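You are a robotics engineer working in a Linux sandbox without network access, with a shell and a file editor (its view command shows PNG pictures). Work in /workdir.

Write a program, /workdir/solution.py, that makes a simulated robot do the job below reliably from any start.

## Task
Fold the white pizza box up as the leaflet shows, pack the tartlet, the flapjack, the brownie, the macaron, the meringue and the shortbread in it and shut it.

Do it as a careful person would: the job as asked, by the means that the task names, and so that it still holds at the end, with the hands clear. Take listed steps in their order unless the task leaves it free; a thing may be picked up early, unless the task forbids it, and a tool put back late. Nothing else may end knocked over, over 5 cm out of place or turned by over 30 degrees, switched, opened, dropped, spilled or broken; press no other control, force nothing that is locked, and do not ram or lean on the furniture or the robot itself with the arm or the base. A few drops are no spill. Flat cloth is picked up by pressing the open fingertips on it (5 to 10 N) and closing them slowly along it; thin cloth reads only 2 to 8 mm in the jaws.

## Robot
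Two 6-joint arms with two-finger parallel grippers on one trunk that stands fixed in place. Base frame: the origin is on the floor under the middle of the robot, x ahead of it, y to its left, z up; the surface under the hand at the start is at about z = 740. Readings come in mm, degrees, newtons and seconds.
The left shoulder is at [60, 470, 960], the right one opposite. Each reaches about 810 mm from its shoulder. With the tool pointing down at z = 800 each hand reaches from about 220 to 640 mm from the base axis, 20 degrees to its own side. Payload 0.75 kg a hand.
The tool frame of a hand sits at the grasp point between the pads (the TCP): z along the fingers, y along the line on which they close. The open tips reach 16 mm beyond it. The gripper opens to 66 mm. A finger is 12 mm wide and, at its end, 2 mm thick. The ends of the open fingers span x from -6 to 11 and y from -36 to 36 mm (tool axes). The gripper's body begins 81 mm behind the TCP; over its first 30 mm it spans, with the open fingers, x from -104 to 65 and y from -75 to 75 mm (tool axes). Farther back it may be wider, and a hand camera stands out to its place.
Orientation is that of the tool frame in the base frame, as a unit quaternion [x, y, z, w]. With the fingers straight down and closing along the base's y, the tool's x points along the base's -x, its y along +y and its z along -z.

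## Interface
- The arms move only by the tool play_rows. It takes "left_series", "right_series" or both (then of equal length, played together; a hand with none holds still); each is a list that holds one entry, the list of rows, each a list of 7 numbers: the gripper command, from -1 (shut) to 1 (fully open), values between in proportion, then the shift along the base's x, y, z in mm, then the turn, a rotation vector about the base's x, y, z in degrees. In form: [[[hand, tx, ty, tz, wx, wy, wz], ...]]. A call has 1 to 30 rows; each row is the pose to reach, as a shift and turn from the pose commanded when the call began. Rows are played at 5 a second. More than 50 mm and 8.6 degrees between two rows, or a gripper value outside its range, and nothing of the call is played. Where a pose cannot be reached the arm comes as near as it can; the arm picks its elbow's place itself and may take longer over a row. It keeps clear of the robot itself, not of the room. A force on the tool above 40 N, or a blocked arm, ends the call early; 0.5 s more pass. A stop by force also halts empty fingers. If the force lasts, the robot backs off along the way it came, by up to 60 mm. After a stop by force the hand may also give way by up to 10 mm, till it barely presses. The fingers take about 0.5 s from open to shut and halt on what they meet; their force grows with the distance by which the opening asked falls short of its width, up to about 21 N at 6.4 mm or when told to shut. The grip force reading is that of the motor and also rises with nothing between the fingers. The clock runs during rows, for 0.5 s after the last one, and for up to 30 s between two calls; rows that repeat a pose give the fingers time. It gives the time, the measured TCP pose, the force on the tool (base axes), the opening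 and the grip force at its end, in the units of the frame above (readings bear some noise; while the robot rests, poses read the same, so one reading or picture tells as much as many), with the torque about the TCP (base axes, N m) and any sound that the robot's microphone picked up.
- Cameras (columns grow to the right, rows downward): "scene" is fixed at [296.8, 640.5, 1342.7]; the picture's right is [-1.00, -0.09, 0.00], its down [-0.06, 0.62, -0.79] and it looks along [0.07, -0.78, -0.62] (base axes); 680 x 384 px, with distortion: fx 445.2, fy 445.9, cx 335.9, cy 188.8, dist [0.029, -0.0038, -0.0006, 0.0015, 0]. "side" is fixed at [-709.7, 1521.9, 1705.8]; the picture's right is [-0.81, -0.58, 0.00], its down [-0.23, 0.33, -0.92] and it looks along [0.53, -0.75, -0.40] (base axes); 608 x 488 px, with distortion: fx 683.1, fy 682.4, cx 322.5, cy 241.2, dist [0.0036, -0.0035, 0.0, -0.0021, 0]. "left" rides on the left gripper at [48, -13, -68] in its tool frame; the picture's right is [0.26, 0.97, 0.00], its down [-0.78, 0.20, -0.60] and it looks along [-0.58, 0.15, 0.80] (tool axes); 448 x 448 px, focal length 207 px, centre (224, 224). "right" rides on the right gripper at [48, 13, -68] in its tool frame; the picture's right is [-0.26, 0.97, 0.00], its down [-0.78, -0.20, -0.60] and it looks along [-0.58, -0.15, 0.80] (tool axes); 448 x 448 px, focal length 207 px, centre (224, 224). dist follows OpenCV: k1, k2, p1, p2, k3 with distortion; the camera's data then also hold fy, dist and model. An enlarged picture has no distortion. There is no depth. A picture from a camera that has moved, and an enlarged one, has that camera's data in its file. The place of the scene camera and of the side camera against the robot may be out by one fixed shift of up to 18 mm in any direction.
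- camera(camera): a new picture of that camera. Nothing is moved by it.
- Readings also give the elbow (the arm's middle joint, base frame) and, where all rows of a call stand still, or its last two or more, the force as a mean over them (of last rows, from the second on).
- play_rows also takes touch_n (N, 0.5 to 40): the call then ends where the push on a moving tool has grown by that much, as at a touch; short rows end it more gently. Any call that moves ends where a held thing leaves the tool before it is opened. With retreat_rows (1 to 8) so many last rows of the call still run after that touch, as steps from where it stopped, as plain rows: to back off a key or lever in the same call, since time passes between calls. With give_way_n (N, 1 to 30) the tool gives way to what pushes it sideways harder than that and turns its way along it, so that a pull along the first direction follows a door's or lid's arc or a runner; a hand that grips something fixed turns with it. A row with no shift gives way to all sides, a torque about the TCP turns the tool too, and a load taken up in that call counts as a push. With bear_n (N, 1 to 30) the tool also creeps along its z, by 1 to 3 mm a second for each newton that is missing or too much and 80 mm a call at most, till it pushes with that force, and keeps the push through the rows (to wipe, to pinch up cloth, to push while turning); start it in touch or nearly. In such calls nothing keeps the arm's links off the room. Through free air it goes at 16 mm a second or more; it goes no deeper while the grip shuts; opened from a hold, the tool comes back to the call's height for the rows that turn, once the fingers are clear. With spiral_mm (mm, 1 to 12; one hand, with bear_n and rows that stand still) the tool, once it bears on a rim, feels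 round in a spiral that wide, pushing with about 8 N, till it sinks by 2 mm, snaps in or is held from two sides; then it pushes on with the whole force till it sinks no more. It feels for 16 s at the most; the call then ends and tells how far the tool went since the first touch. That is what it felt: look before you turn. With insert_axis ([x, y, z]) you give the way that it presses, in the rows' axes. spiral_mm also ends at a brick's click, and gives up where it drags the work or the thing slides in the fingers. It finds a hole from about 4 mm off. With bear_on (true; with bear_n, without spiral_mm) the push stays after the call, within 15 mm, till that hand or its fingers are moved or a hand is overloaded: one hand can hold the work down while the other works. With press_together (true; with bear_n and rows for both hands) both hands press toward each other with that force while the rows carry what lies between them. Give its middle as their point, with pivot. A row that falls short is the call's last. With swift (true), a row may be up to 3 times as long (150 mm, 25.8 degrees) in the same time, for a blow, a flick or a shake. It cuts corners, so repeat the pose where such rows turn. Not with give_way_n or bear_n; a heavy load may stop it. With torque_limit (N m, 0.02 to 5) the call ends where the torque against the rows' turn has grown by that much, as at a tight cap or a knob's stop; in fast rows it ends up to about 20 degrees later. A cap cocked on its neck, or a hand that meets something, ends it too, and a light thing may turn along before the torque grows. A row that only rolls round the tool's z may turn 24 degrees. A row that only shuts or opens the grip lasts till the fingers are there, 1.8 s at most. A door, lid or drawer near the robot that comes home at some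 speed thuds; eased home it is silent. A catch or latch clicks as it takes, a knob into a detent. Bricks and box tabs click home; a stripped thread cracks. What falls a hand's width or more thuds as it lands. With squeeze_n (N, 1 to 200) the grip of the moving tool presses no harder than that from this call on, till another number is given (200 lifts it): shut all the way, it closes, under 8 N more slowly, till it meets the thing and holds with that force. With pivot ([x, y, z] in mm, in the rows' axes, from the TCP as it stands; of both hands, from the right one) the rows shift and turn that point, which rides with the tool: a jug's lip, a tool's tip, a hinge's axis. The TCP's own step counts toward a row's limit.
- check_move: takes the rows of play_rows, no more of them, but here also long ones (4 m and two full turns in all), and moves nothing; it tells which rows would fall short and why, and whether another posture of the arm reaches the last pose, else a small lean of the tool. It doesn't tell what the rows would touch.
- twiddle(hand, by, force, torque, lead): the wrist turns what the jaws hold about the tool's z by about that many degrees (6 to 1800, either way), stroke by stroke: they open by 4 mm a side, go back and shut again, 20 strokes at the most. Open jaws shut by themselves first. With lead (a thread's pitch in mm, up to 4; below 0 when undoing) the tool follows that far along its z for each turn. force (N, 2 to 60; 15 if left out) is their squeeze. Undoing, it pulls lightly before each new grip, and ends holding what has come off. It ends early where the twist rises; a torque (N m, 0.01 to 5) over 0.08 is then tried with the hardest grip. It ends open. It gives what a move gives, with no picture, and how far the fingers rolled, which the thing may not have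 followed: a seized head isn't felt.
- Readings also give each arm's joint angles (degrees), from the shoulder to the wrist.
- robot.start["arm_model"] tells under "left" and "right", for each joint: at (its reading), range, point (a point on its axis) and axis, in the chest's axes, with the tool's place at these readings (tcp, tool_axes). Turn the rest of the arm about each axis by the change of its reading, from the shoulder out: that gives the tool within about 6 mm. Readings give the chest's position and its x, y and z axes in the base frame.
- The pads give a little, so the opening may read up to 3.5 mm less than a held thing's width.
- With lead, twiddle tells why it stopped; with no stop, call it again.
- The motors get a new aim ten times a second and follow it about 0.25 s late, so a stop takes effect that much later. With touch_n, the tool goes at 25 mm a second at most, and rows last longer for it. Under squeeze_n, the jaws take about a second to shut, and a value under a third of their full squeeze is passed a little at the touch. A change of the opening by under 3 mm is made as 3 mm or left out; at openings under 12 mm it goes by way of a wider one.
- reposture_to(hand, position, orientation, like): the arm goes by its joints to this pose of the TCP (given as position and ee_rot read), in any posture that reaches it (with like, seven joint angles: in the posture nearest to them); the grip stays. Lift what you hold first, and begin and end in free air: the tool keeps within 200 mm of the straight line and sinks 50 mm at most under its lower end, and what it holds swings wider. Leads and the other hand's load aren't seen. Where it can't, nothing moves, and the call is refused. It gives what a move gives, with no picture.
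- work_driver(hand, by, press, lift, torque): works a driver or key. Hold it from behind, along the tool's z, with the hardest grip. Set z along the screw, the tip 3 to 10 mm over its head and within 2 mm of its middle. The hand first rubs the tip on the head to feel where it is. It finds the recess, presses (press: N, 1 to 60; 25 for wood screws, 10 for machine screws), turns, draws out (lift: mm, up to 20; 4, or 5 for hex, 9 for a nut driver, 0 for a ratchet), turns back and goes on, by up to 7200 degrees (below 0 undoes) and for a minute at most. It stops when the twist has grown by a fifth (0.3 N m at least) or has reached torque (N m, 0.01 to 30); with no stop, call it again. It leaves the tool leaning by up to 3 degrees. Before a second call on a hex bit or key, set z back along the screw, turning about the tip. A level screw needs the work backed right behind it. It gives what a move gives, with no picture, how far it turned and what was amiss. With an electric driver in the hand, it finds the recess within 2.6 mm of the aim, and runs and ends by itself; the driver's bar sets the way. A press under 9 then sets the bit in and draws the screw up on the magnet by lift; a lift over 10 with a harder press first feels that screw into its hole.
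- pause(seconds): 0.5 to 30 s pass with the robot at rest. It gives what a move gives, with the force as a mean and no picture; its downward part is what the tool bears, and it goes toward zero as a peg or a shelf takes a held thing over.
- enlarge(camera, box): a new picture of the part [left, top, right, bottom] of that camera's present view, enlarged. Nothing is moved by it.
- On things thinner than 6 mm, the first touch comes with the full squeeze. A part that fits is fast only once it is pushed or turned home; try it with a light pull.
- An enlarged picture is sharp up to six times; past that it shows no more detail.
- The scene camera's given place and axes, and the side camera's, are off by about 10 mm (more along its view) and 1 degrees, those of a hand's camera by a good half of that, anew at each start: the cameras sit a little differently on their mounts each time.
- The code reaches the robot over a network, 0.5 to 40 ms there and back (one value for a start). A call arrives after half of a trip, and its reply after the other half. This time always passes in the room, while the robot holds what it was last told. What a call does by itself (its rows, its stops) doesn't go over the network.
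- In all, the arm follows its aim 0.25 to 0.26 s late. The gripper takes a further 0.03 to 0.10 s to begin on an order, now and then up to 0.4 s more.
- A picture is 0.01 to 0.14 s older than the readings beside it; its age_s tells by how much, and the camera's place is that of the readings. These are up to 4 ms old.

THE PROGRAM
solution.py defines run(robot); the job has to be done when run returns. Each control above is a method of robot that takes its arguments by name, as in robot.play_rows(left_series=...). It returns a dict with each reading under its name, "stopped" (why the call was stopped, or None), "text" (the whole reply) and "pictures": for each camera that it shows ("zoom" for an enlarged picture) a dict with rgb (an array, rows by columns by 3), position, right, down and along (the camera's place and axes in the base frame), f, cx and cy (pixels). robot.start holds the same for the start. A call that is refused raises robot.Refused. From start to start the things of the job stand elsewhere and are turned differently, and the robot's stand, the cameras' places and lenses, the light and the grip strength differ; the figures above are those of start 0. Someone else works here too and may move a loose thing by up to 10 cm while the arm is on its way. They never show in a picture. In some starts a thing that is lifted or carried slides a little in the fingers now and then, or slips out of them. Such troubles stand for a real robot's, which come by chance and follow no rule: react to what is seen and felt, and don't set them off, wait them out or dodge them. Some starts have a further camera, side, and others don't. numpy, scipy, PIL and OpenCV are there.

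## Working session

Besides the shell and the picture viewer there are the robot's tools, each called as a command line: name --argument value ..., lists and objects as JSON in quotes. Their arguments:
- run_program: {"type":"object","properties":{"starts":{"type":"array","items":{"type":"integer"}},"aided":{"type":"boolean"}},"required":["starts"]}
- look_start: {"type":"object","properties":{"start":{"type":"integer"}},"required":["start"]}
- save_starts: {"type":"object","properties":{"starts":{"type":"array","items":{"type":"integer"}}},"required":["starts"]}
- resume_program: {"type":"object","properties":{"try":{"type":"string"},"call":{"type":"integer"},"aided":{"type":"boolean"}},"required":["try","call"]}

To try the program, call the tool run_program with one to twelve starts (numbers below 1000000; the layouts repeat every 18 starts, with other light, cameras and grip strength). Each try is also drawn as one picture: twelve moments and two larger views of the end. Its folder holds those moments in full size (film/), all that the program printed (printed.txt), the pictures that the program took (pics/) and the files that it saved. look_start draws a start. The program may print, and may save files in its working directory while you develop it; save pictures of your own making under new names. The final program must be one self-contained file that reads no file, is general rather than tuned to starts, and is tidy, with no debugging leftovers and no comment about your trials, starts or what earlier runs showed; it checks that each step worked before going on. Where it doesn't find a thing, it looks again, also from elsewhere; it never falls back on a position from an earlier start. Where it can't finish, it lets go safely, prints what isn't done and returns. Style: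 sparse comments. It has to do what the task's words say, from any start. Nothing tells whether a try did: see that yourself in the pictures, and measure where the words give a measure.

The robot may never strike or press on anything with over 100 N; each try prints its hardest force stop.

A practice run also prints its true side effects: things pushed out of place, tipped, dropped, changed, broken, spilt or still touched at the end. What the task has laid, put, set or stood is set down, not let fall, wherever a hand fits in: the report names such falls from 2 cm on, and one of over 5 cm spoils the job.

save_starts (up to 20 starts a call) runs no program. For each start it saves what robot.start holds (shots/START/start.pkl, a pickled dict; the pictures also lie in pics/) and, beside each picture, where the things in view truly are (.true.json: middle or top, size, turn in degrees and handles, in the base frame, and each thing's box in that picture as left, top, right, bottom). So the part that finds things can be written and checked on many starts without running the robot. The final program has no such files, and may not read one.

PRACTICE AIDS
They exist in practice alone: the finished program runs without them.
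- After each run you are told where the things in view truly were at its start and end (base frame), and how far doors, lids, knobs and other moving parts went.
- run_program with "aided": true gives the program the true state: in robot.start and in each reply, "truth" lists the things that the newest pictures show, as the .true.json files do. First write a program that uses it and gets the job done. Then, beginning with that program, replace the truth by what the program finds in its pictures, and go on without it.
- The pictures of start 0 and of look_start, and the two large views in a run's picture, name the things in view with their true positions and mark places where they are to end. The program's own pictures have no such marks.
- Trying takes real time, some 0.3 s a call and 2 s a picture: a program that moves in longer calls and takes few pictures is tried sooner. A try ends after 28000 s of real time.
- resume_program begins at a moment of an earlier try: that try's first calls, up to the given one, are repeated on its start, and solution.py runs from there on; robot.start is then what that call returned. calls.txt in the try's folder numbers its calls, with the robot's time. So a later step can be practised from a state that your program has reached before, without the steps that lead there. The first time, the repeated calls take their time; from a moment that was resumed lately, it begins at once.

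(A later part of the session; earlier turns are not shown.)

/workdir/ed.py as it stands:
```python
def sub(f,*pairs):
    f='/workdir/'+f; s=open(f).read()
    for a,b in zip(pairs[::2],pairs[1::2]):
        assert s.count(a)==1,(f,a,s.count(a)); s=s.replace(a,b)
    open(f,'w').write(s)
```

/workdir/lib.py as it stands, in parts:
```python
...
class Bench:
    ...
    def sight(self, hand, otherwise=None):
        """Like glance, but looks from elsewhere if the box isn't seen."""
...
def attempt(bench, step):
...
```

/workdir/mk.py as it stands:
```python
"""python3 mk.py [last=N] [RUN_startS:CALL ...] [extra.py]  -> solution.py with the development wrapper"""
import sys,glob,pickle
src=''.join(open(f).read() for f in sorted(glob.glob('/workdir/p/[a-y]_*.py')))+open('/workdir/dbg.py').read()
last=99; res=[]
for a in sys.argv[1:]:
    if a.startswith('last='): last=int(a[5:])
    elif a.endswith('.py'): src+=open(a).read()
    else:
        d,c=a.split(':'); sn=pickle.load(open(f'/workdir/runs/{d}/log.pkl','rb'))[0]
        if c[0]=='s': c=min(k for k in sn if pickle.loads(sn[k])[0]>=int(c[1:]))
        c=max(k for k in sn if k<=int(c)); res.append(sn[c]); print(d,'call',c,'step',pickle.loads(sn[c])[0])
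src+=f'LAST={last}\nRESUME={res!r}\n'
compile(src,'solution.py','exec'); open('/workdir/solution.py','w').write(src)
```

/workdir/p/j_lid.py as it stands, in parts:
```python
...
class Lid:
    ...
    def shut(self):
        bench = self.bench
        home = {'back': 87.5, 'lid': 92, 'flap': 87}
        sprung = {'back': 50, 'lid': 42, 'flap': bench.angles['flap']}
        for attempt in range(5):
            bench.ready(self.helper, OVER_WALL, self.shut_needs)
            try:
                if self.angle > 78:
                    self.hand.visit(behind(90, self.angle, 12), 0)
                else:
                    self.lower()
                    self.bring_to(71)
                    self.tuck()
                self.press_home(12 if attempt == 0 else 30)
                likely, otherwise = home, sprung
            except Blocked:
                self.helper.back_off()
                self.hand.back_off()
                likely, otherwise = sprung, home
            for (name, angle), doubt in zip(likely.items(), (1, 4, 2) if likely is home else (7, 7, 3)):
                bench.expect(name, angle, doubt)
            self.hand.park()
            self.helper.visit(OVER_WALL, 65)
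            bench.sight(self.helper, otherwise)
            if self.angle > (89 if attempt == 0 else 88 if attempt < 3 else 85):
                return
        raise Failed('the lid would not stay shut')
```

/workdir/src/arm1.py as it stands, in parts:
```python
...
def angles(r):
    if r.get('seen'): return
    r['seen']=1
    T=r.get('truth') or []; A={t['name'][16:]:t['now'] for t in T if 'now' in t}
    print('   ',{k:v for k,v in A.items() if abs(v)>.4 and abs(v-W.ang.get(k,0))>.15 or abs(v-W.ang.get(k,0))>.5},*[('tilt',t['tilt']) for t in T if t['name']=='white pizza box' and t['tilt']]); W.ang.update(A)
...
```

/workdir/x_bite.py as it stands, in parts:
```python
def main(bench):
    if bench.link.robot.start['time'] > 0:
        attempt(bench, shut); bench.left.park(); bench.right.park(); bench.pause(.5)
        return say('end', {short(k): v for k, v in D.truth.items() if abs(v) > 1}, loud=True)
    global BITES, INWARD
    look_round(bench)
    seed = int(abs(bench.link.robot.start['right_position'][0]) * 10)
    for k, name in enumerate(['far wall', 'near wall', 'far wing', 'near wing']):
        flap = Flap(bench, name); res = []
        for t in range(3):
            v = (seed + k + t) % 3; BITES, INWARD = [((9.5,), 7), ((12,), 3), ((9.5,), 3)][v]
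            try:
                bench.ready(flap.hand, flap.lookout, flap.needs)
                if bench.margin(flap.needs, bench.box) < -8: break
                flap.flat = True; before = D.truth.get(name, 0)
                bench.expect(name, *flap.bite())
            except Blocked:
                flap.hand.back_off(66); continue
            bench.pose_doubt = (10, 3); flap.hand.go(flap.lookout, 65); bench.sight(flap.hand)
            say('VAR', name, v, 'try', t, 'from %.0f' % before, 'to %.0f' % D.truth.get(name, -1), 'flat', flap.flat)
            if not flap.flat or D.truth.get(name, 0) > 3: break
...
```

```bash
cd /workdir; python3 - <<'E'
from ed import sub
sub('p/j_lid.py',"sprung = {'back': 50, 'lid': 42, 'flap': bench.angles['flap']}","sprung = {'back': 55, 'lid': 54, 'flap': 68}")
sub('x_bite.py',"        attempt(bench, shut);","        bench.sight(bench.left, {'back': 55, 'lid': 54, 'flap': 68}); bench.left.arm.synced = False\n        attempt(bench, shut);")
E
python3 mk.py 101_start110:1161 x_bite.py
```

```text
101_start110 call 1160 step 7
```

resume_program --try "101_start110" --call 1160 --aided true

```text
start 110: the program ran to its end; ended at 1743 s after 42 calls; force stops 1, the hardest at 40 N; side effects: none; picture: runs/102_start110/film.png
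truly, at the start (base frame, mm): white pizza box middle [505.0, -363.0, 741.0], turned 153.0 degrees; tartlet middle [656.0, 103.0, 753.0], turned 128.0 degrees; white pizza box inside top [504.0, -364.0, 743.0], turned 153.0 degrees; flapjack middle [610.0, 171.0, 753.0], turned -148.0 degrees; brownie middle [585.0, 54.0, 754.0], turned 119.0 degrees; macaron middle [539.0, 122.0, 754.0], turned 131.0 degrees; meringue middle [514.0, 6.0, 754.0], turned -143.0 degrees; shortbread middle [468.0, 74.0, 752.0], turned -150.0 degrees; white pizza box right front ear middle [452.0, -188.0, 741.0], turned to -0.0 degrees (shut 90.0, open 0.0); white pizza box right side middle [393.0, -306.0, 741.0], turned to 0.0 degrees (shut 90.0, open 0.0); white pizza box front wall middle [564.0, -246.0, 741.0], turned to -0.0 degrees (shut 90.0, open 0.0); white pizza box wall top middle [576.0, -221.0, 741.0], turned to 0.0 degrees (shut 90.0, open 0.0); white pizza box inner wall middle [588.0, -197.0, 741.0], turned to 0.0 degrees (shut 90.0, open 0.0); white pizza box right back ear middle [335.0, -423.0, 741.0], turned to 0.0 degrees (shut 90.0, open 0.0); white pizza box back wall middle [447.0, -480.0, 741.0], turned to -0.0 degrees (shut 90.0, open 0.0); white pizza box left front ear middle [677.0, -300.0, 741.0], turned to -0.0 degrees (shut 90.0, open 0.0)
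truly, at the end (base frame, mm): white pizza box middle [419.0, -241.0, 741.0], turned -162.0 degrees; tartlet middle [467.0, -244.0, 752.0], turned 80.0 degrees; white pizza box inside top [419.0, -242.0, 743.0], turned -162.0 degrees; flapjack middle [401.0, -272.0, 752.0], turned 108.0 degrees; brownie middle [357.0, -201.0, 753.0], turned 107.0 degrees; macaron middle [445.0, -171.0, 753.0], turned 82.0 degrees; meringue middle [417.0, -209.0, 753.0], turned 168.0 degrees; shortbread middle [358.0, -276.0, 751.0], turned 107.0 degrees; white pizza box back wall middle [453.0, -343.0, 766.0], turned to 87.5 degrees (shut 90.0, open 0.0); white pizza box right lid wing middle [330.0, -275.0, 767.0], turned to 94.6 degrees (shut 90.0, open 0.0); white pizza box right side middle [322.0, -273.0, 766.0], turned to 89.6 degrees (shut 90.0, open 0.0); white pizza box lid middle [421.0, -247.0, 786.0], turned to 94.3 degrees (shut 90.0, open 0.0); white pizza box left back ear middle [522.0, -315.0, 766.0], turned to 89.7 degrees (shut 90.0, open 0.0); white pizza box right front ear middle [318.0, -165.0, 766.0], turned to 89.6 degrees (shut 90.0, open 0.0)
truly, parts that move: white pizza box right front ear turns from 90 (shut) to 0 (open) degrees: -0 at the start, -16.6 to 145.5 on the way, 89.6 at the end; white pizza box right side turns from 90 (shut) to 0 (open) degrees: 0 at the start, 0 to 143.7 on the way, 89.6 at the end; white pizza box front wall turns from 90 (shut) to 0 (open) degrees: -0 at the start, -0 to 91.7 on the way, 89.5 at the end; white pizza box wall top turns from 90 (shut) to 0 (open) degrees: 0 at the start, -0.1 to 81.1 on the way, 78.5 at the end; white pizza box inner wall turns from 90 (shut) to 0 (open) degrees: 0 at the start, -0.1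 to 122.5 on the way, 100.5 at the end; white pizza box right back ear turns from 90 (shut) to 0 (open) degrees: 0 at the start, -17 to 155.9 on the way, 89.5 at the end; white pizza box back wall turns from 90 (shut) to 0 (open) degrees: -0 at the start, -0.8 to 90.5 on the way, 87.5 at the end; white pizza box left front ear turns from 90 (shut) to 0 (open) degrees: -0 at the start, -22.7 to 138.7 on the way, 89.6 at the end
#1202 end {'rim': 78.5, 'front': 89.5, 'inner': 100.5, 'ffea': 89.6, 'nfea': 89.6, 'flap': 85.5, 'nwi': 94.6, 'fwa': 88.8, 'nwa': 89.6, 'lid': 94.3, 'back': 87.5, 'nbea': 89.5, 'fbea': 89.7, 'fwi': 97.7}
```

run_program --starts '[117,118,125,110,124,126,127,129,130,132,133,137]' --aided true

```text
start 117: the program ran to its end; ended at 389 s after 307 calls; force stops 0; side effects: none; picture: runs/103_start117/film.png
truly, at the start (base frame, mm): white pizza box middle [438.0, -298.0, 741.0], turned -166.0 degrees; tartlet middle [529.0, 70.0, 753.0], turned 108.0 degrees; white pizza box inside top [438.0, -299.0, 743.0], turned -166.0 degrees; flapjack middle [510.0, 149.0, 753.0], turned -168.0 degrees; brownie middle [446.0, 49.0, 754.0], turned 99.0 degrees; macaron middle [426.0, 128.0, 754.0], turned 111.0 degrees; meringue middle [363.0, 28.0, 754.0], turned -163.0 degrees; shortbread middle [343.0, 107.0, 752.0], turned -170.0 degrees; small baking tray middle [436.0, 89.0, 744.0], turned 104.0 degrees; white pizza box right front ear middle [284.0, -199.0, 741.0], turned to -0.0 degrees (shut 90.0, open 0.0); white pizza box wall top middle [400.0, -144.0, 741.0], turned to 0.0 degrees (shut 90.0, open 0.0); white pizza box inner wall middle [393.0, -118.0, 741.0], turned to 0.0 degrees (shut 90.0, open 0.0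); white pizza box front wall middle [406.0, -171.0, 741.0], turned to -0.0 degrees (shut 90.0, open 0.0); white pizza box right side middle [316.0, -328.0, 741.0], turned to 0.0 degrees (shut 90.0, open 0.0); white pizza box left front ear middle [528.0, -139.0, 741.0], turned to -0.0 degrees (shut 90.0, open 0.0); white pizza box left side middle [560.0, -268.0, 741.0], turned to 0.0 degrees (shut 90.0, open 0.0)
truly, at the end (base frame, mm): white pizza box middle [360.0, -431.0, 742.0], turned -161.0 degrees; tartlet middle [529.0, 70.0, 753.0], turned 108.0 degrees; white pizza box inside top [361.0, -433.0, 743.0], turned -161.0 degrees; flapjack middle [510.0, 149.0, 753.0], turned -168.0 degrees; brownie middle [446.0, 49.0, 754.0], turned 99.0 degrees; macaron middle [426.0, 128.0, 754.0], turned 111.0 degrees; meringue middle [363.0, 28.0, 754.0], turned -163.0 degrees; shortbread middle [343.0, 107.0, 752.0], turned -170.0 degrees; white pizza box lid middle [443.0, -674.0, 741.0], turned to 0.0 degrees (shut 90.0, open 0.0); white pizza box right lid wing middle [334.0, -715.0, 742.0], turned to 0.3 degrees (shut 90.0, open 0.0); white pizza box lid flap middle [482.0, -789.0, 742.0], turned to 0.3 degrees (shut 90.0, open 0.0); white pizza box back wall middle [402.0, -555.0, 742.0], turned to -0.0 degrees (shut 90.0, open 0.0); white pizza box left lid wing middle [553.0, -640.0, 747.0], turned to 16.4 degrees (shut 90.0, open 0.0); white pizza box right back ear middle [284.0, -595.0, 747.0], turned to 0.3 degrees (shut 90.0, open 0.0); white pizza box left back ear middle [521.0, -514.0, 742.0], turned to 0.4 degrees (shut 90.0, open 0.0); white pizza box right side middle [242.0, -472.0, 747.0], turned to 12.5 degrees (shut 90.0, open 0.0)
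truly, parts that move: white pizza box right front ear turns from 90 (shut) to 0 (open) degrees: -0 at the start, -0 to 0.1 on the way, 0.1 at the end; white pizza box wall top turns from 90 (shut) to 0 (open) degrees: 0 at the start, 0 to 0 on the way, -0 at the end; white pizza box inner wall turns from 90 (shut) to 0 (open) degrees: 0 at the start, 0 to 0 on the way, -0 at the end; white pizza box front wall turns from 90 (shut) to 0 (open) degrees: -0 at the start, -0 to 0.3 on the way, 0 at the end; white pizza box right side turns from 90 (shut) to 0 (open) degrees: 0 at the start, 0 to 31.9 on the way, 12.5 at the end; white pizza box left front ear turns from 90 (shut) to 0 (open) degrees: -0 at the start, -0 to 0.2 on the way, 0.2 at the end; white pizza box left side turns from 90 (shut) to 0 (open) degrees: 0 at the start, 0 to 14.1 on the way, 0.5 at the end; white pizza box right back ear turns from 90 (shut) to 0 (open) degrees: 0 at the start, 0 to 0.4 on the way, 0.3 at the end

start 118: the program ran to its end; ended at 267 s after 213 calls; force stops 0; side effects: none; picture: runs/103_start118/film.png
truly, at the start (base frame, mm): white pizza box middle [267.0, -233.0, 741.0], turned 173.0 degrees; tartlet middle [441.0, -21.0, 753.0], turned 27.0 degrees; white pizza box inside top [267.0, -234.0, 743.0], turned 173.0 degrees; flapjack middle [516.0, 12.0, 753.0], turned 111.0 degrees; brownie middle [407.0, 58.0, 754.0], turned 18.0 degrees; macaron middle [483.0, 91.0, 754.0], turned 30.0 degrees; meringue middle [374.0, 138.0, 754.0], turned 116.0 degrees; shortbread middle [449.0, 170.0, 752.0], turned 109.0 degrees; white pizza box left side middle [392.0, -249.0, 741.0], turned to 0.0 degrees (shut 90.0, open 0.0); white pizza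 box left front ear middle [408.0, -117.0, 741.0], turned to -0.0 degrees (shut 90.0, open 0.0); small baking tray middle [445.0, 75.0, 744.0], turned 23.0 degrees; white pizza box front wall middle [283.0, -103.0, 741.0], turned to -0.0 degrees (shut 90.0, open 0.0); white pizza box wall top middle [287.0, -76.0, 741.0], turned to 0.0 degrees (shut 90.0, open 0.0); box leaflet middle [602.0, -333.0, 873.0], turned -88.0 degrees; white pizza box inner wall middle [290.0, -49.0, 741.0], turned to 0.0 degrees (shut 90.0, open 0.0); white pizza box left back ear middle [375.0, -378.0, 741.0], turned to 0.0 degrees (shut 90.0, open 0.0)
truly, at the end (base frame, mm): white pizza box middle [372.0, -301.0, 741.0], turned 173.0 degrees; tartlet middle [441.0, -13.0, 753.0], turned 26.0 degrees; white pizza box inside top [371.0, -302.0, 743.0], turned 173.0 degrees; flapjack middle [517.0, 19.0, 753.0], turned 110.0 degrees; brownie middle [408.0, 67.0, 754.0], turned 18.0 degrees; macaron middle [484.0, 98.0, 754.0], turned 29.0 degrees; meringue middle [375.0, 146.0, 754.0], turned 116.0 degrees; shortbread middle [451.0, 178.0, 752.0], turned 109.0 degrees; white pizza box lid middle [340.0, -555.0, 741.0], turned to -0.0 degrees (shut 90.0, open 0.0); white pizza box right lid wing middle [225.0, -544.0, 742.0], turned to 0.6 degrees (shut 90.0, open 0.0); white pizza box lid flap middle [325.0, -675.0, 742.0], turned to 0.5 degrees (shut 90.0, open 0.0); white pizza box left lid wing middle [455.0, -573.0, 742.0], turned to 0.3 degrees (shut 90.0, open 0.0); white pizza box back wall middle [356.0, -430.0, 741.0], turned to 0.0 degrees (shut 90.0, open 0.0); white pizza box right back ear middle [231.0, -414.0, 742.0], turned to 0.2 degrees (shut 90.0, open 0.0); white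 pizza box left back ear middle [479.0, -445.0, 747.0], turned to 0.2 degrees (shut 90.0, open 0.0); white pizza box right side middle [247.0, -285.0, 742.0], turned to 0.3 degrees (shut 90.0, open 0.0)
truly, parts that move: white pizza box left side turns from 90 (shut) to 0 (open) degrees: 0 at the start, 0 to 33.5 on the way, 14.1 at the end; white pizza box left front ear turns from 90 (shut) to 0 (open) degrees: -0 at the start, -0 to 10.9 on the way, 3.4 at the end; white pizza box front wall turns from 90 (shut) to 0 (open) degrees: -0 at the start, -0 to 0.5 on the way, 0.1 at the end; white pizza box wall top turns from 90 (shut) to 0 (open) degrees: 0 at the start, 0 to 0 on the way, -0 at the end; white pizza box inner wall turns from 90 (shut) to 0 (open) degrees: 0 at the start, 0 to 0 on the way, -0 at the end; white pizza box left back ear turns from 90 (shut) to 0 (open) degrees: 0 at the start, 0 to 0.2 on the way, 0.2 at the end; white pizza box back wall turns from 90 (shut) to 0 (open) degrees: -0 at the start, -0.1 to 0.1 on the way, 0 at the end; white pizza box right side turns from 90 (shut) to 0 (open) degrees: 0 at the start, 0 to 0.3 on the way, 0.3 at the end

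start 125: the program ran to its end; ended at 241 s after 206 calls; force stops 0; side effects: none; picture: runs/103_start125/film.png
truly, at the start (base frame, mm): white pizza box middle [414.0, -131.0, 741.0], turned 170.0 degrees; tartlet middle [579.0, 134.0, 753.0], turned 46.0 degrees; white pizza box inside top [414.0, -133.0, 743.0], turned 170.0 degrees; flapjack middle [639.0, 189.0, 753.0], turned 130.0 degrees; brownie middle [521.0, 198.0, 754.0], turned 37.0 degrees; macaron middle [582.0, 253.0, 754.0], turned 49.0 degrees; meringue middle [463.0, 262.0, 754.0], turned 135.0 degrees; shortbread middle [524.0, 317.0, 752.0], turned 128.0 degrees; white pizza box right side middle [290.0, -109.0, 741.0], turned to 0.0 degrees (shut 90.0, open 0.0); white pizza box right front ear middle [315.0, 21.0, 741.0], turned to -0.0 degrees (shut 90.0, open 0.0); white pizza box front wall middle [438.0, -3.0, 741.0], turned to -0.0 degrees (shut 90.0, open 0.0); white pizza box wall top middle [443.0, 24.0, 741.0], turned to 0.0 degrees (shut 90.0, open 0.0); white pizza box inner wall middle [448.0, 51.0, 741.0], turned to 0.0 degrees (shut 90.0, open 0.0); white pizza box right back ear middle [267.0, -237.0, 741.0], turned to 0.0 degrees (shut 90.0, open 0.0); white pizza box back wall middle [390.0, -260.0, 741.0], turned to -0.0 degrees (shut 90.0, open 0.0); white pizza box left side middle [538.0, -154.0, 741.0], turned to 0.0 degrees (shut 90.0, open 0.0)
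truly, at the end (base frame, mm): white pizza box middle [443.0, -129.0, 742.0], turned 171.0 degrees; tartlet middle [579.0, 134.0, 753.0], turned 46.0 degrees; white pizza box inside top [443.0, -130.0, 743.0], turned 171.0 degrees; flapjack middle [639.0, 189.0, 753.0], turned 130.0 degrees; brownie middle [521.0, 198.0, 754.0], turned 37.0 degrees; macaron middle [582.0, 253.0, 754.0], turned 49.0 degrees; meringue middle [463.0, 262.0, 754.0], turned 135.0 degrees; shortbread middle [524.0, 317.0, 752.0], turned 128.0 degrees; white pizza box lid middle [401.0, -381.0, 741.0], turned to 0.0 degrees (shut 90.0, open 0.0); white pizza box right lid wing middle [286.0, -366.0, 742.0], turned to 0.8 degrees (shut 90.0, open 0.0); white pizza box lid flap middle [381.0, -501.0, 742.0], turned to 0.4 degrees (shut 90.0, open 0.0); white pizza box back wall middle [421.0, -258.0, 742.0], turned to -0.0 degrees (shut 90.0, open 0.0); white pizza box left lid wing middle [514.0, -403.0, 747.0], turned to 17.1 degrees (shut 90.0, open 0.0); white pizza box right back ear middle [298.0, -236.0, 743.0], turned to 0.2 degrees (shut 90.0, open 0.0); white pizza box left back ear middle [545.0, -277.0, 745.0], turned to 0.0 degrees (shut 90.0, open 0.0); white pizza box right side middle [319.0, -108.0, 743.0], turned to 3.4 degrees (shut 90.0, open 0.0)
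truly, parts that move: white pizza box right side turns from 90 (shut) to 0 (open) degrees: 0 at the start, 0 to 19.4 on the way, 3.4 at the end; white pizza box right front ear turns from 90 (shut) to 0 (open) degrees: -0 at the start, -0 to 0.2 on the way, 0.2 at the end; white pizza box front wall turns from 90 (shut) to 0 (open) degrees: -0 at the start, -0 to 0.2 on the way, 0.1 at the end; white pizza box wall top turns from 90 (shut) to 0 (open) degrees: 0 at the start, 0 to 0 on the way, -0 at the end; white pizza box inner wall turns from 90 (shut) to 0 (open) degrees: 0 at the start, 0 to 0 on the way, -0 at the end; white pizza box right back ear turns from 90 (shut) to 0 (open) degrees: 0 at the start, 0 to 0.2 on the way, 0.2 at the end; white pizza box back wall turns from 90 (shut) to 0 (open) degrees: -0 at the start, -0.1 to 0.2 on the way, -0 at the end; white pizza box left side turns from 90 (shut) to 0 (open) degrees: 0 at the start, 0 to 28.1 on the way, 8.8 at the end

start 110: the program ran to its end; ended at 178 s after 152 calls; force stops 0; side effects: none; picture: runs/103_start110/film.png
truly, at the start (base frame, mm): white pizza box middle [505.0, -363.0, 741.0], turned 153.0 degrees; tartlet middle [656.0, 103.0, 753.0], turned 128.0 degrees; white pizza box inside top [504.0, -364.0, 743.0], turned 153.0 degrees; flapjack middle [610.0, 171.0, 753.0], turned -148.0 degrees; brownie middle [585.0, 54.0, 754.0], turned 119.0 degrees; macaron middle [539.0, 122.0, 754.0], turned 131.0 degrees; meringue middle [514.0, 6.0, 754.0], turned -143.0 degrees; shortbread middle [468.0, 74.0, 752.0], turned -150.0 degrees; white pizza box right front ear middle [452.0, -188.0, 741.0], turned to -0.0 degrees (shut 90.0, open 0.0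); white pizza box right side middle [393.0, -306.0, 741.0], turned to 0.0 degrees (shut 90.0, open 0.0); white pizza box front wall middle [564.0, -246.0, 741.0], turned to -0.0 degrees (shut 90.0, open 0.0); white pizza box wall top middle [576.0, -221.0, 741.0], turned to 0.0 degrees (shut 90.0, open 0.0); white pizza box inner wall middle [588.0, -197.0, 741.0], turned to 0.0 degrees (shut 90.0, open 0.0); white pizza box right back ear middle [335.0, -423.0, 741.0], turned to 0.0 degrees (shut 90.0, open 0.0); white pizza box back wall middle [447.0, -480.0, 741.0], turned to -0.0 degrees (shut 90.0, open 0.0); white pizza box left front ear middle [677.0, -300.0, 741.0], turned to -0.0 degrees (shut 90.0, open 0.0)
truly, at the end (base frame, mm): white pizza box middle [532.0, -367.0, 742.0], turned 157.0 degrees; tartlet middle [656.0, 103.0, 753.0], turned 128.0 degrees; white pizza box inside top [531.0, -369.0, 743.0], turned 157.0 degrees; flapjack middle [610.0, 171.0, 753.0], turned -148.0 degrees; brownie middle [585.0, 54.0, 754.0], turned 119.0 degrees; macaron middle [539.0, 122.0, 754.0], turned 131.0 degrees; meringue middle [514.0, 6.0, 754.0], turned -143.0 degrees; shortbread middle [468.0, 74.0, 752.0], turned -150.0 degrees; white pizza box lid middle [431.0, -603.0, 741.0], turned to 0.0 degrees (shut 90.0, open 0.0); white pizza box right lid wing middle [323.0, -560.0, 742.0], turned to 0.0 degrees (shut 90.0, open 0.0); white pizza box lid flap middle [383.0, -714.0, 742.0], turned to 0.1 degrees (shut 90.0, open 0.0); white pizza box back wall middle [480.0, -487.0, 741.0], turned to 0.0 degrees (shut 90.0, open 0.0); white pizza box left lid wing middle [535.0, -651.0, 747.0], turned to 16.2 degrees (shut 90.0, open 0.0); white pizza box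 right back ear middle [365.0, -438.0, 747.0], turned to 0.2 degrees (shut 90.0, open 0.0); white pizza box left back ear middle [595.0, -536.0, 746.0], turned to 0.0 degrees (shut 90.0, open 0.0); white pizza box right side middle [417.0, -318.0, 746.0], turned to 11.8 degrees (shut 90.0, open 0.0)
truly, parts that move: white pizza box right front ear turns from 90 (shut) to 0 (open) degrees: -0 at the start, -0 to 0.2 on the way, 0.1 at the end; white pizza box right side turns from 90 (shut) to 0 (open) degrees: 0 at the start, 0 to 31.3 on the way, 11.8 at the end; white pizza box front wall turns from 90 (shut) to 0 (open) degrees: -0 at the start, -0 to 0.2 on the way, 0.1 at the end; white pizza box wall top turns from 90 (shut) to 0 (open) degrees: 0 at the start, 0 to 0 on the way, -0 at the end; white pizza box inner wall turns from 90 (shut) to 0 (open) degrees: 0 at the start, 0 to 0 on the way, -0 at the end; white pizza box right back ear turns from 90 (shut) to 0 (open) degrees: 0 at the start, 0 to 0.3 on the way, 0.2 at the end; white pizza box back wall turns from 90 (shut) to 0 (open) degrees: -0 at the start, -0.1 to 0.2 on the way, 0 at the end; white pizza box left front ear turns from 90 (shut) to 0 (open) degrees: -0 at the start, -0 to 10.5 on the way, 3.7 at the end

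start 124: the program ran to its end; ended at 230 s after 195 calls; force stops 0; side effects: none; picture: runs/103_start124/film.png
truly, at the start (base frame, mm): white pizza box middle [380.0, -226.0, 741.0], turned -178.0 degrees; tartlet middle [435.0, 226.0, 753.0], turned 172.0 degrees; white pizza box inside top [380.0, -228.0, 743.0], turned -178.0 degrees; flapjack middle [355.0, 242.0, 753.0], turned -104.0 degrees; brownie middle [417.0, 141.0, 754.0], turned 163.0 degrees; macaron middle [337.0, 158.0, 754.0], turned 175.0 degrees; meringue middle [400.0, 57.0, 754.0], turned -99.0 degrees; shortbread middle [319.0, 74.0, 752.0], turned -106.0 degrees; small baking tray middle [377.0, 150.0, 744.0], turned 168.0 degrees; white pizza box front wall middle [375.0, -95.0, 741.0], turned to -0.0 degrees (shut 90.0, open 0.0); white pizza box wall top middle [374.0, -68.0, 741.0], turned to 0.0 degrees (shut 90.0, open 0.0); white pizza box right front ear middle [249.0, -99.0, 741.0], turned to -0.0 degrees (shut 90.0, open 0.0); white pizza box inner wall middle [373.0, -41.0, 741.0], turned to 0.0 degrees (shut 90.0, open 0.0); white pizza box right side middle [254.0, -231.0, 741.0], turned to 0.0 degrees (shut 90.0, open 0.0); white pizza box left front ear middle [500.0, -89.0, 741.0], turned to -0.0 degrees (shut 90.0, open 0.0); white pizza box left side middle [505.0, -221.0, 741.0], turned to 0.0 degrees (shut 90.0, open 0.0)
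truly, at the end (base frame, mm): white pizza box middle [397.0, -237.0, 742.0], turned -176.0 degrees; tartlet middle [435.0, 226.0, 753.0], turned 172.0 degrees; white pizza box inside top [397.0, -239.0, 743.0], turned -176.0 degrees; flapjack middle [355.0, 242.0, 753.0], turned -104.0 degrees; brownie middle [417.0, 141.0, 754.0], turned 163.0 degrees; macaron middle [337.0, 158.0, 754.0], turned 175.0 degrees; meringue middle [400.0, 57.0, 754.0], turned -99.0 degrees; shortbread middle [319.0, 74.0, 752.0], turned -106.0 degrees; white pizza box lid middle [413.0, -493.0, 741.0], turned to 0.0 degrees (shut 90.0, open 0.0); white pizza box right lid wing middle [298.0, -503.0, 742.0], turned to 0.1 degrees (shut 90.0, open 0.0); white pizza box lid flap middle [421.0, -614.0, 742.0], turned to 0.2 degrees (shut 90.0, open 0.0); white pizza box back wall middle [405.0, -368.0, 742.0], turned to -0.0 degrees (shut 90.0, open 0.0); white pizza box right back ear middle [281.0, -375.0, 746.0], turned to 0.2 degrees (shut 90.0, open 0.0); white pizza box left lid wing middle [529.0, -489.0, 742.0], turned to 3.0 degrees (shut 90.0, open 0.0); white pizza box left back ear middle [530.0, -359.0, 743.0], turned to 0.2 degrees (shut 90.0, open 0.0); white pizza box right side middle [272.0, -245.0, 746.0], turned to 11.6 degrees (shut 90.0, open 0.0)
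truly, parts that move: white pizza box front wall turns from 90 (shut) to 0 (open) degrees: -0 at the start, -0 to 0.3 on the way, 0.1 at the end; white pizza box wall top turns from 90 (shut) to 0 (open) degrees: 0 at the start, 0 to 0 on the way, -0 at the end; white pizza box right front ear turns from 90 (shut) to 0 (open) degrees: -0 at the start, -0 to 0.2 on the way, 0.2 at the end; white pizza box inner wall turns from 90 (shut) to 0 (open) degrees: 0 at the start, 0 to 0 on the way, -0 at the end; white pizza box right side turns from 90 (shut) to 0 (open) degrees: 0 at the start, 0 to 30.5 on the way, 11.6 at the end; white pizza box left front ear turns from 90 (shut) to 0 (open) degrees: -0 at the start, -0 to 0.1 on the way, 0.1 at the end; white pizza box left side turns from 90 (shut) to 0 (open) degrees: 0 at the start, 0 to 21.4 on the way, 4.4 at the end; white pizza box back wall turns from 90 (shut) to 0 (open) degrees: -0 at the start, -0.1 to 0.1 on the way, -0 at the end

start 126: the program ran to its end; ended at 241 s after 197 calls; force stops 0; side effects: none; picture: runs/103_start126/film.png
truly, at the start (base frame, mm): white pizza box middle [452.0, -228.0, 741.0], turned -175.0 degrees; tartlet middle [434.0, 248.0, 753.0], turned -114.0 degrees; white pizza box inside top [452.0, -230.0, 743.0], turned -175.0 degrees; flapjack middle [395.0, 176.0, 753.0], turned -30.0 degrees; brownie middle [510.0, 208.0, 754.0], turned -123.0 degrees; macaron middle [471.0, 135.0, 754.0], turned -111.0 degrees; meringue middle [586.0, 167.0, 754.0], turned -25.0 degrees; shortbread middle [547.0, 95.0, 752.0], turned -32.0 degrees; white pizza box front wall middle [440.0, -98.0, 741.0], turned to -0.0 degrees (shut 90.0, open 0.0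); white pizza box wall top middle [437.0, -70.0, 741.0], turned to 0.0 degrees (shut 90.0, open 0.0); white pizza box inner wall middle [435.0, -44.0, 741.0], turned to 0.0 degrees (shut 90.0, open 0.0); white pizza box right front ear middle [315.0, -108.0, 741.0], turned to -0.0 degrees (shut 90.0, open 0.0); white pizza box right side middle [327.0, -240.0, 741.0], turned to 0.0 degrees (shut 90.0, open 0.0); white pizza box left front ear middle [564.0, -84.0, 741.0], turned to -0.0 degrees (shut 90.0, open 0.0); small baking tray middle [490.0, 171.0, 744.0], turned -118.0 degrees; white pizza box left side middle [577.0, -216.0, 741.0], turned to 0.0 degrees (shut 90.0, open 0.0)
truly, at the end (base frame, mm): white pizza box middle [410.0, -164.0, 742.0], turned -172.0 degrees; tartlet middle [434.0, 248.0, 753.0], turned -114.0 degrees; white pizza box inside top [410.0, -166.0, 743.0], turned -172.0 degrees; flapjack middle [395.0, 176.0, 753.0], turned -30.0 degrees; brownie middle [510.0, 208.0, 754.0], turned -123.0 degrees; macaron middle [471.0, 135.0, 754.0], turned -111.0 degrees; meringue middle [586.0, 167.0, 754.0], turned -25.0 degrees; shortbread middle [547.0, 95.0, 752.0], turned -32.0 degrees; white pizza box lid middle [447.0, -418.0, 741.0], turned to 0.1 degrees (shut 90.0, open 0.0); white pizza box right lid wing middle [333.0, -438.0, 746.0], turned to 14.4 degrees (shut 90.0, open 0.0); white pizza box lid flap middle [464.0, -538.0, 742.0], turned to 0.3 degrees (shut 90.0, open 0.0); white pizza box back wall middle [429.0, -294.0, 742.0], turned to -0.1 degrees (shut 90.0, open 0.0); white pizza box left lid wing middle [562.0, -405.0, 745.0], turned to 10.7 degrees (shut 90.0, open 0.0); white pizza box right back ear middle [305.0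, -311.0, 747.0], turned to 0.0 degrees (shut 90.0, open 0.0); white pizza box left back ear middle [552.0, -275.0, 747.0], turned to 0.0 degrees (shut 90.0, open 0.0); white pizza box right side middle [286.0, -182.0, 747.0], turned to 12.5 degrees (shut 90.0, open 0.0)
truly, parts that move: white pizza box front wall turns from 90 (shut) to 0 (open) degrees: -0 at the start, -0 to 0.2 on the way, 0.2 at the end; white pizza box wall top turns from 90 (shut) to 0 (open) degrees: 0 at the start, 0 to 0 on the way, -0 at the end; white pizza box inner wall turns from 90 (shut) to 0 (open) degrees: 0 at the start, 0 to 0 on the way, -0 at the end; white pizza box right front ear turns from 90 (shut) to 0 (open) degrees: -0 at the start, -0 to -0 on the way, 0 at the end; white pizza box right side turns from 90 (shut) to 0 (open) degrees: 0 at the start, 0 to 31.9 on the way, 12.5 at the end; white pizza box left front ear turns from 90 (shut) to 0 (open) degrees: -0 at the start, -0 to -0 on the way, 0 at the end; white pizza box left side turns from 90 (shut) to 0 (open) degrees: 0 at the start, 0 to 34.2 on the way, 13.9 at the end; white pizza box back wall turns from 90 (shut) to 0 (open) degrees: -0 at the start, -0.1 to 0.1 on the way, -0.1 at the end

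start 127: the program ran to its end; ended at 201 s after 171 calls; force stops 0; side effects: none; picture: runs/103_start127/film.png
truly, at the start (base frame, mm): white pizza box middle [383.0, -206.0, 741.0], turned 178.0 degrees; tartlet middle [324.0, 184.0, 753.0], turned -59.0 degrees; white pizza box inside top [383.0, -207.0, 743.0], turned 178.0 degrees; flapjack middle [361.0, 111.0, 753.0], turned 25.0 degrees; brownie middle [400.0, 223.0, 754.0], turned -68.0 degrees; macaron middle [438.0, 150.0, 754.0], turned -56.0 degrees; meringue middle [476.0, 263.0, 754.0], turned 30.0 degrees; shortbread middle [514.0, 190.0, 752.0], turned 23.0 degrees; small baking tray middle [419.0, 187.0, 744.0], turned -63.0 degrees; white pizza box right front ear middle [263.0, -69.0, 741.0], turned to -0.0 degrees (shut 90.0, open 0.0); white pizza box front wall middle [388.0, -75.0, 741.0], turned to -0.0 degrees (shut 90.0, open 0.0); white pizza box wall top middle [389.0, -48.0, 741.0], turned to 0.0 degrees (shut 90.0, open 0.0); white pizza box right side middle [258.0, -201.0, 741.0], turned to 0.0 degrees (shut 90.0, open 0.0); white pizza box inner wall middle [390.0, -21.0, 741.0], turned to 0.0 degrees (shut 90.0, open 0.0); white pizza box left front ear middle [513.0, -78.0, 741.0], turned to -0.0 degrees (shut 90.0, open 0.0); white pizza box right back ear middle [253.0, -331.0, 741.0], turned to 0.0 degrees (shut 90.0, open 0.0)
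truly, at the end (base frame, mm): white pizza box middle [430.0, -208.0, 742.0], turned 173.0 degrees; tartlet middle [324.0, 184.0, 753.0], turned -59.0 degrees; white pizza box inside top [430.0, -210.0, 743.0], turned 173.0 degrees; flapjack middle [361.0, 111.0, 753.0], turned 25.0 degrees; brownie middle [400.0, 223.0, 754.0], turned -68.0 degrees; macaron middle [438.0, 150.0, 754.0], turned -56.0 degrees; meringue middle [476.0, 263.0, 754.0], turned 30.0 degrees; shortbread middle [514.0, 190.0, 752.0], turned 23.0 degrees; white pizza box lid middle [400.0, -462.0, 741.0], turned to 0.1 degrees (shut 90.0, open 0.0); white pizza box right lid wing middle [285.0, -452.0, 746.0], turned to 14.5 degrees (shut 90.0, open 0.0); white pizza box lid flap middle [385.0, -583.0, 742.0], turned to 0.2 degrees (shut 90.0, open 0.0); white pizza box back wall middle [415.0, -338.0, 742.0], turned to -0.1 degrees (shut 90.0, open 0.0); white pizza box left lid wing middle [514.0, -479.0, 747.0], turned to 15.8 degrees (shut 90.0, open 0.0); white pizza box right back ear middle [291.0, -322.0, 747.0], turned to 0.1 degrees (shut 90.0, open 0.0); white pizza box left back ear middle [539.0, -352.0, 747.0], turned to 0.3 degrees (shut 90.0, open 0.0); white pizza box right side middle [306.0, -193.0, 747.0], turned to 13.0 degrees (shut 90.0, open 0.0)
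truly, parts that move: white pizza box right front ear turns from 90 (shut) to 0 (open) degrees: -0 at the start, -0 to 0.2 on the way, 0.2 at the end; white pizza box front wall turns from 90 (shut) to 0 (open) degrees: -0 at the start, -0 to 0.3 on the way, 0.2 at the end; white pizza box wall top turns from 90 (shut) to 0 (open) degrees: 0 at the start, 0 to 0 on the way, -0 at the end; white pizza box right side turns from 90 (shut) to 0 (open) degrees: 0 at the start, 0 to 32.5 on the way, 13 at the end; white pizza box inner wall turns from 90 (shut) to 0 (open) degrees: 0 at the start, 0 to 0 on the way, -0 at the end; white pizza box left front ear turns from 90 (shut) to 0 (open) degrees: -0 at the start, -0 to 0.2 on the way, 0.2 at the end; white pizza box right back ear turns from 90 (shut) to 0 (open) degrees: 0 at the start, 0 to 0.1 on the way, 0.1 at the end; white pizza box back wall turns from 90 (shut) to 0 (open) degrees: -0 at the start, -0.1 to 0.2 on the way, -0.1 at the end

start 129: the program ran to its end; ended at 275 s after 227 calls; force stops 0; side effects: none; picture: runs/103_start129/film.png
truly, at the start (base frame, mm): white pizza box middle [457.0, -161.0, 741.0], turned 172.0 degrees; tartlet middle [670.0, 144.0, 753.0], turned 84.0 degrees; white pizza box inside top [457.0, -162.0, 743.0], turned 172.0 degrees; flapjack middle [684.0, 225.0, 753.0], turned 168.0 degrees; brownie middle [586.0, 159.0, 754.0], turned 75.0 degrees; macaron middle [599.0, 240.0, 754.0], turned 87.0 degrees; meringue middle [501.0, 173.0, 754.0], turned 173.0 degrees; shortbread middle [515.0, 254.0, 752.0], turned 166.0 degrees; white pizza box right side middle [333.0, -143.0, 741.0], turned to 0.0 degrees (shut 90.0, open 0.0);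 white pizza box right front ear middle [351.0, -12.0, 741.0], turned to -0.0 degrees (shut 90.0, open 0.0); white pizza box front wall middle [475.0, -31.0, 741.0], turned to -0.0 degrees (shut 90.0, open 0.0); white pizza box wall top middle [479.0, -4.0, 741.0], turned to 0.0 degrees (shut 90.0, open 0.0); white pizza box right back ear middle [315.0, -272.0, 741.0], turned to 0.0 degrees (shut 90.0, open 0.0); white pizza box back wall middle [439.0, -290.0, 741.0], turned to -0.0 degrees (shut 90.0, open 0.0); white pizza box inner wall middle [483.0, 22.0, 741.0], turned to 0.0 degrees (shut 90.0, open 0.0); small baking tray middle [593.0, 199.0, 744.0], turned 80.0 degrees
truly, at the end (base frame, mm): white pizza box middle [434.0, -157.0, 742.0], turned 176.0 degrees; tartlet middle [670.0, 144.0, 753.0], turned 84.0 degrees; white pizza box inside top [434.0, -158.0, 743.0], turned 176.0 degrees; flapjack middle [684.0, 225.0, 753.0], turned 168.0 degrees; brownie middle [586.0, 159.0, 754.0], turned 75.0 degrees; macaron middle [599.0, 240.0, 754.0], turned 87.0 degrees; meringue middle [501.0, 173.0, 754.0], turned 173.0 degrees; shortbread middle [515.0, 254.0, 752.0], turned 166.0 degrees; white pizza box lid middle [416.0, -412.0, 741.0], turned to 0.0 degrees (shut 90.0, open 0.0); white pizza box right lid wing middle [301.0, -408.0, 746.0], turned to 13.5 degrees (shut 90.0, open 0.0); white pizza box lid flap middle [408.0, -533.0, 742.0], turned to 0.3 degrees (shut 90.0, open 0.0); white pizza box back wall middle [425.0, -287.0, 742.0], turned to -0.1 degrees (shut 90.0, open 0.0); white pizza box left lid wing middle [531.0, -424.0, 745.0], turned to 10.4 degrees (shut 90.0, open 0.0); white pizza box right back ear middle [300.0, -278.0, 747.0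], turned to 0.2 degrees (shut 90.0, open 0.0); white pizza box left back ear middle [550.0, -296.0, 744.0], turned to 0.1 degrees (shut 90.0, open 0.0); white pizza box right side middle [309.0, -148.0, 747.0], turned to 12.4 degrees (shut 90.0, open 0.0)
truly, parts that move: white pizza box right side turns from 90 (shut) to 0 (open) degrees: 0 at the start, 0 to 32 on the way, 12.4 at the end; white pizza box right front ear turns from 90 (shut) to 0 (open) degrees: -0 at the start, -0 to 0.2 on the way, 0.2 at the end; white pizza box front wall turns from 90 (shut) to 0 (open) degrees: -0 at the start, -0 to 0.1 on the way, 0.1 at the end; white pizza box wall top turns from 90 (shut) to 0 (open) degrees: 0 at the start, 0 to 0 on the way, -0 at the end; white pizza box right back ear turns from 90 (shut) to 0 (open) degrees: 0 at the start, 0 to 0.3 on the way, 0.2 at the end; white pizza box back wall turns from 90 (shut) to 0 (open) degrees: -0 at the start, -0.1 to 0.2 on the way, -0.1 at the end; white pizza box inner wall turns from 90 (shut) to 0 (open) degrees: 0 at the start, 0 to 0 on the way, -0 at the end; white pizza box left side turns from 90 (shut) to 0 (open) degrees: 0 at the start, 0 to 21 on the way, 5.1 at the end

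start 130: the program ran to its end; ended at 246 s after 210 calls; force stops 0; side effects: none; picture: runs/103_start130/film.png
truly, at the start (base frame, mm): white pizza box middle [428.0, -202.0, 741.0], turned -169.0 degrees; tartlet middle [379.0, 247.0, 753.0], turned -175.0 degrees; white pizza box inside top [429.0, -204.0, 743.0], turned -169.0 degrees; flapjack middle [297.0, 246.0, 753.0], turned -91.0 degrees; brownie middle [379.0, 161.0, 754.0], turned 176.0 degrees; macaron middle [297.0, 160.0, 754.0], turned -172.0 degrees; meringue middle [380.0, 75.0, 754.0], turned -86.0 degrees; shortbread middle [298.0, 74.0, 752.0], turned -93.0 degrees; small baking tray middle [338.0, 160.0, 744.0], turned -179.0 degrees; white pizza box right front ear middle [281.0, -95.0, 741.0], turned to -0.0 degrees (shut 90.0, open 0.0); white pizza box wall top middle [399.0, -47.0, 741.0], turned to 0.0 degrees (shut 90.0, open 0.0); white pizza box front wall middle [404.0, -74.0, 741.0], turned to -0.0 degrees (shut 90.0, open 0.0); white pizza box inner wall middle [394.0, -20.0, 741.0], turned to 0.0 degrees (shut 90.0, open 0.0); white pizza box right side middle [305.0, -225.0, 741.0], turned to 0.0 degrees (shut 90.0, open 0.0); white pizza box left front ear middle [527.0, -49.0, 741.0], turned to -0.0 degrees (shut 90.0, open 0.0); white pizza box right back ear middle [329.0, -353.0, 741.0], turned to 0.0 degrees (shut 90.0, open 0.0)
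truly, at the end (base frame, mm): white pizza box middle [401.0, -243.0, 742.0], turned -167.0 degrees; tartlet middle [379.0, 247.0, 753.0], turned -175.0 degrees; white pizza box inside top [401.0, -245.0, 743.0], turned -167.0 degrees; flapjack middle [297.0, 246.0, 753.0], turned -91.0 degrees; brownie middle [379.0, 161.0, 754.0], turned 176.0 degrees; macaron middle [297.0, 160.0, 754.0], turned -172.0 degrees; meringue middle [380.0, 75.0, 754.0], turned -86.0 degrees; shortbread middle [298.0, 74.0, 752.0], turned -93.0 degrees; white pizza box lid middle [458.0, -493.0, 741.0], turned to 0.1 degrees (shut 90.0, open 0.0); white pizza box right lid wing middle [346.0, -522.0, 743.0], turned to 3.1 degrees (shut 90.0, open 0.0); white pizza box lid flap middle [485.0, -611.0, 742.0], turned to 0.3 degrees (shut 90.0, open 0.0); white pizza box back wall middle [430.0, -371.0, 742.0], turned to -0.1 degrees (shut 90.0, open 0.0); white pizza box left lid wing middle [571.0, -471.0, 747.0], turned to 16.9 degrees (shut 90.0, open 0.0); white pizza box right back ear middle [308.0, -398.0, 747.0], turned to 0.2 degrees (shut 90.0, open 0.0); white pizza box left back ear middle [552.0, -342.0, 744.0], turned to 0.2 degrees (shut 90.0, open 0.0); white pizza box right side middle [279.0, -271.0, 747.0], turned to 12.9 degrees (shut 90.0, open 0.0)
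truly, parts that move: white pizza box right front ear turns from 90 (shut) to 0 (open) degrees: -0 at the start, -0 to 0.3 on the way, 0.3 at the end; white pizza box wall top turns from 90 (shut) to 0 (open) degrees: 0 at the start, 0 to 0 on the way, -0 at the end; white pizza box front wall turns from 90 (shut) to 0 (open) degrees: -0 at the start, -0 to 0.5 on the way, 0.2 at the end; white pizza box inner wall turns from 90 (shut) to 0 (open) degrees: 0 at the start, 0 to 0 on the way, -0 at the end; white pizza box right side turns from 90 (shut) to 0 (open) degrees: 0 at the start, 0 to 33.1 on the way, 12.9 at the end; white pizza box left front ear turns from 90 (shut) to 0 (open) degrees: -0 at the start, -0 to 0.2 on the way, 0.2 at the end; white pizza box right back ear turns from 90 (shut) to 0 (open) degrees: 0 at the start, 0 to 0.2 on the way, 0.2 at the end; white pizza box back wall turns from 90 (shut) to 0 (open) degrees: -0 at the start, -0.1 to 0.1 on the way, -0.1 at the end

start 132: the program ran to its end; ended at 329 s after 261 calls; force stops 1, the hardest at 40 N; side effects: none; picture: runs/103_start132/film.png
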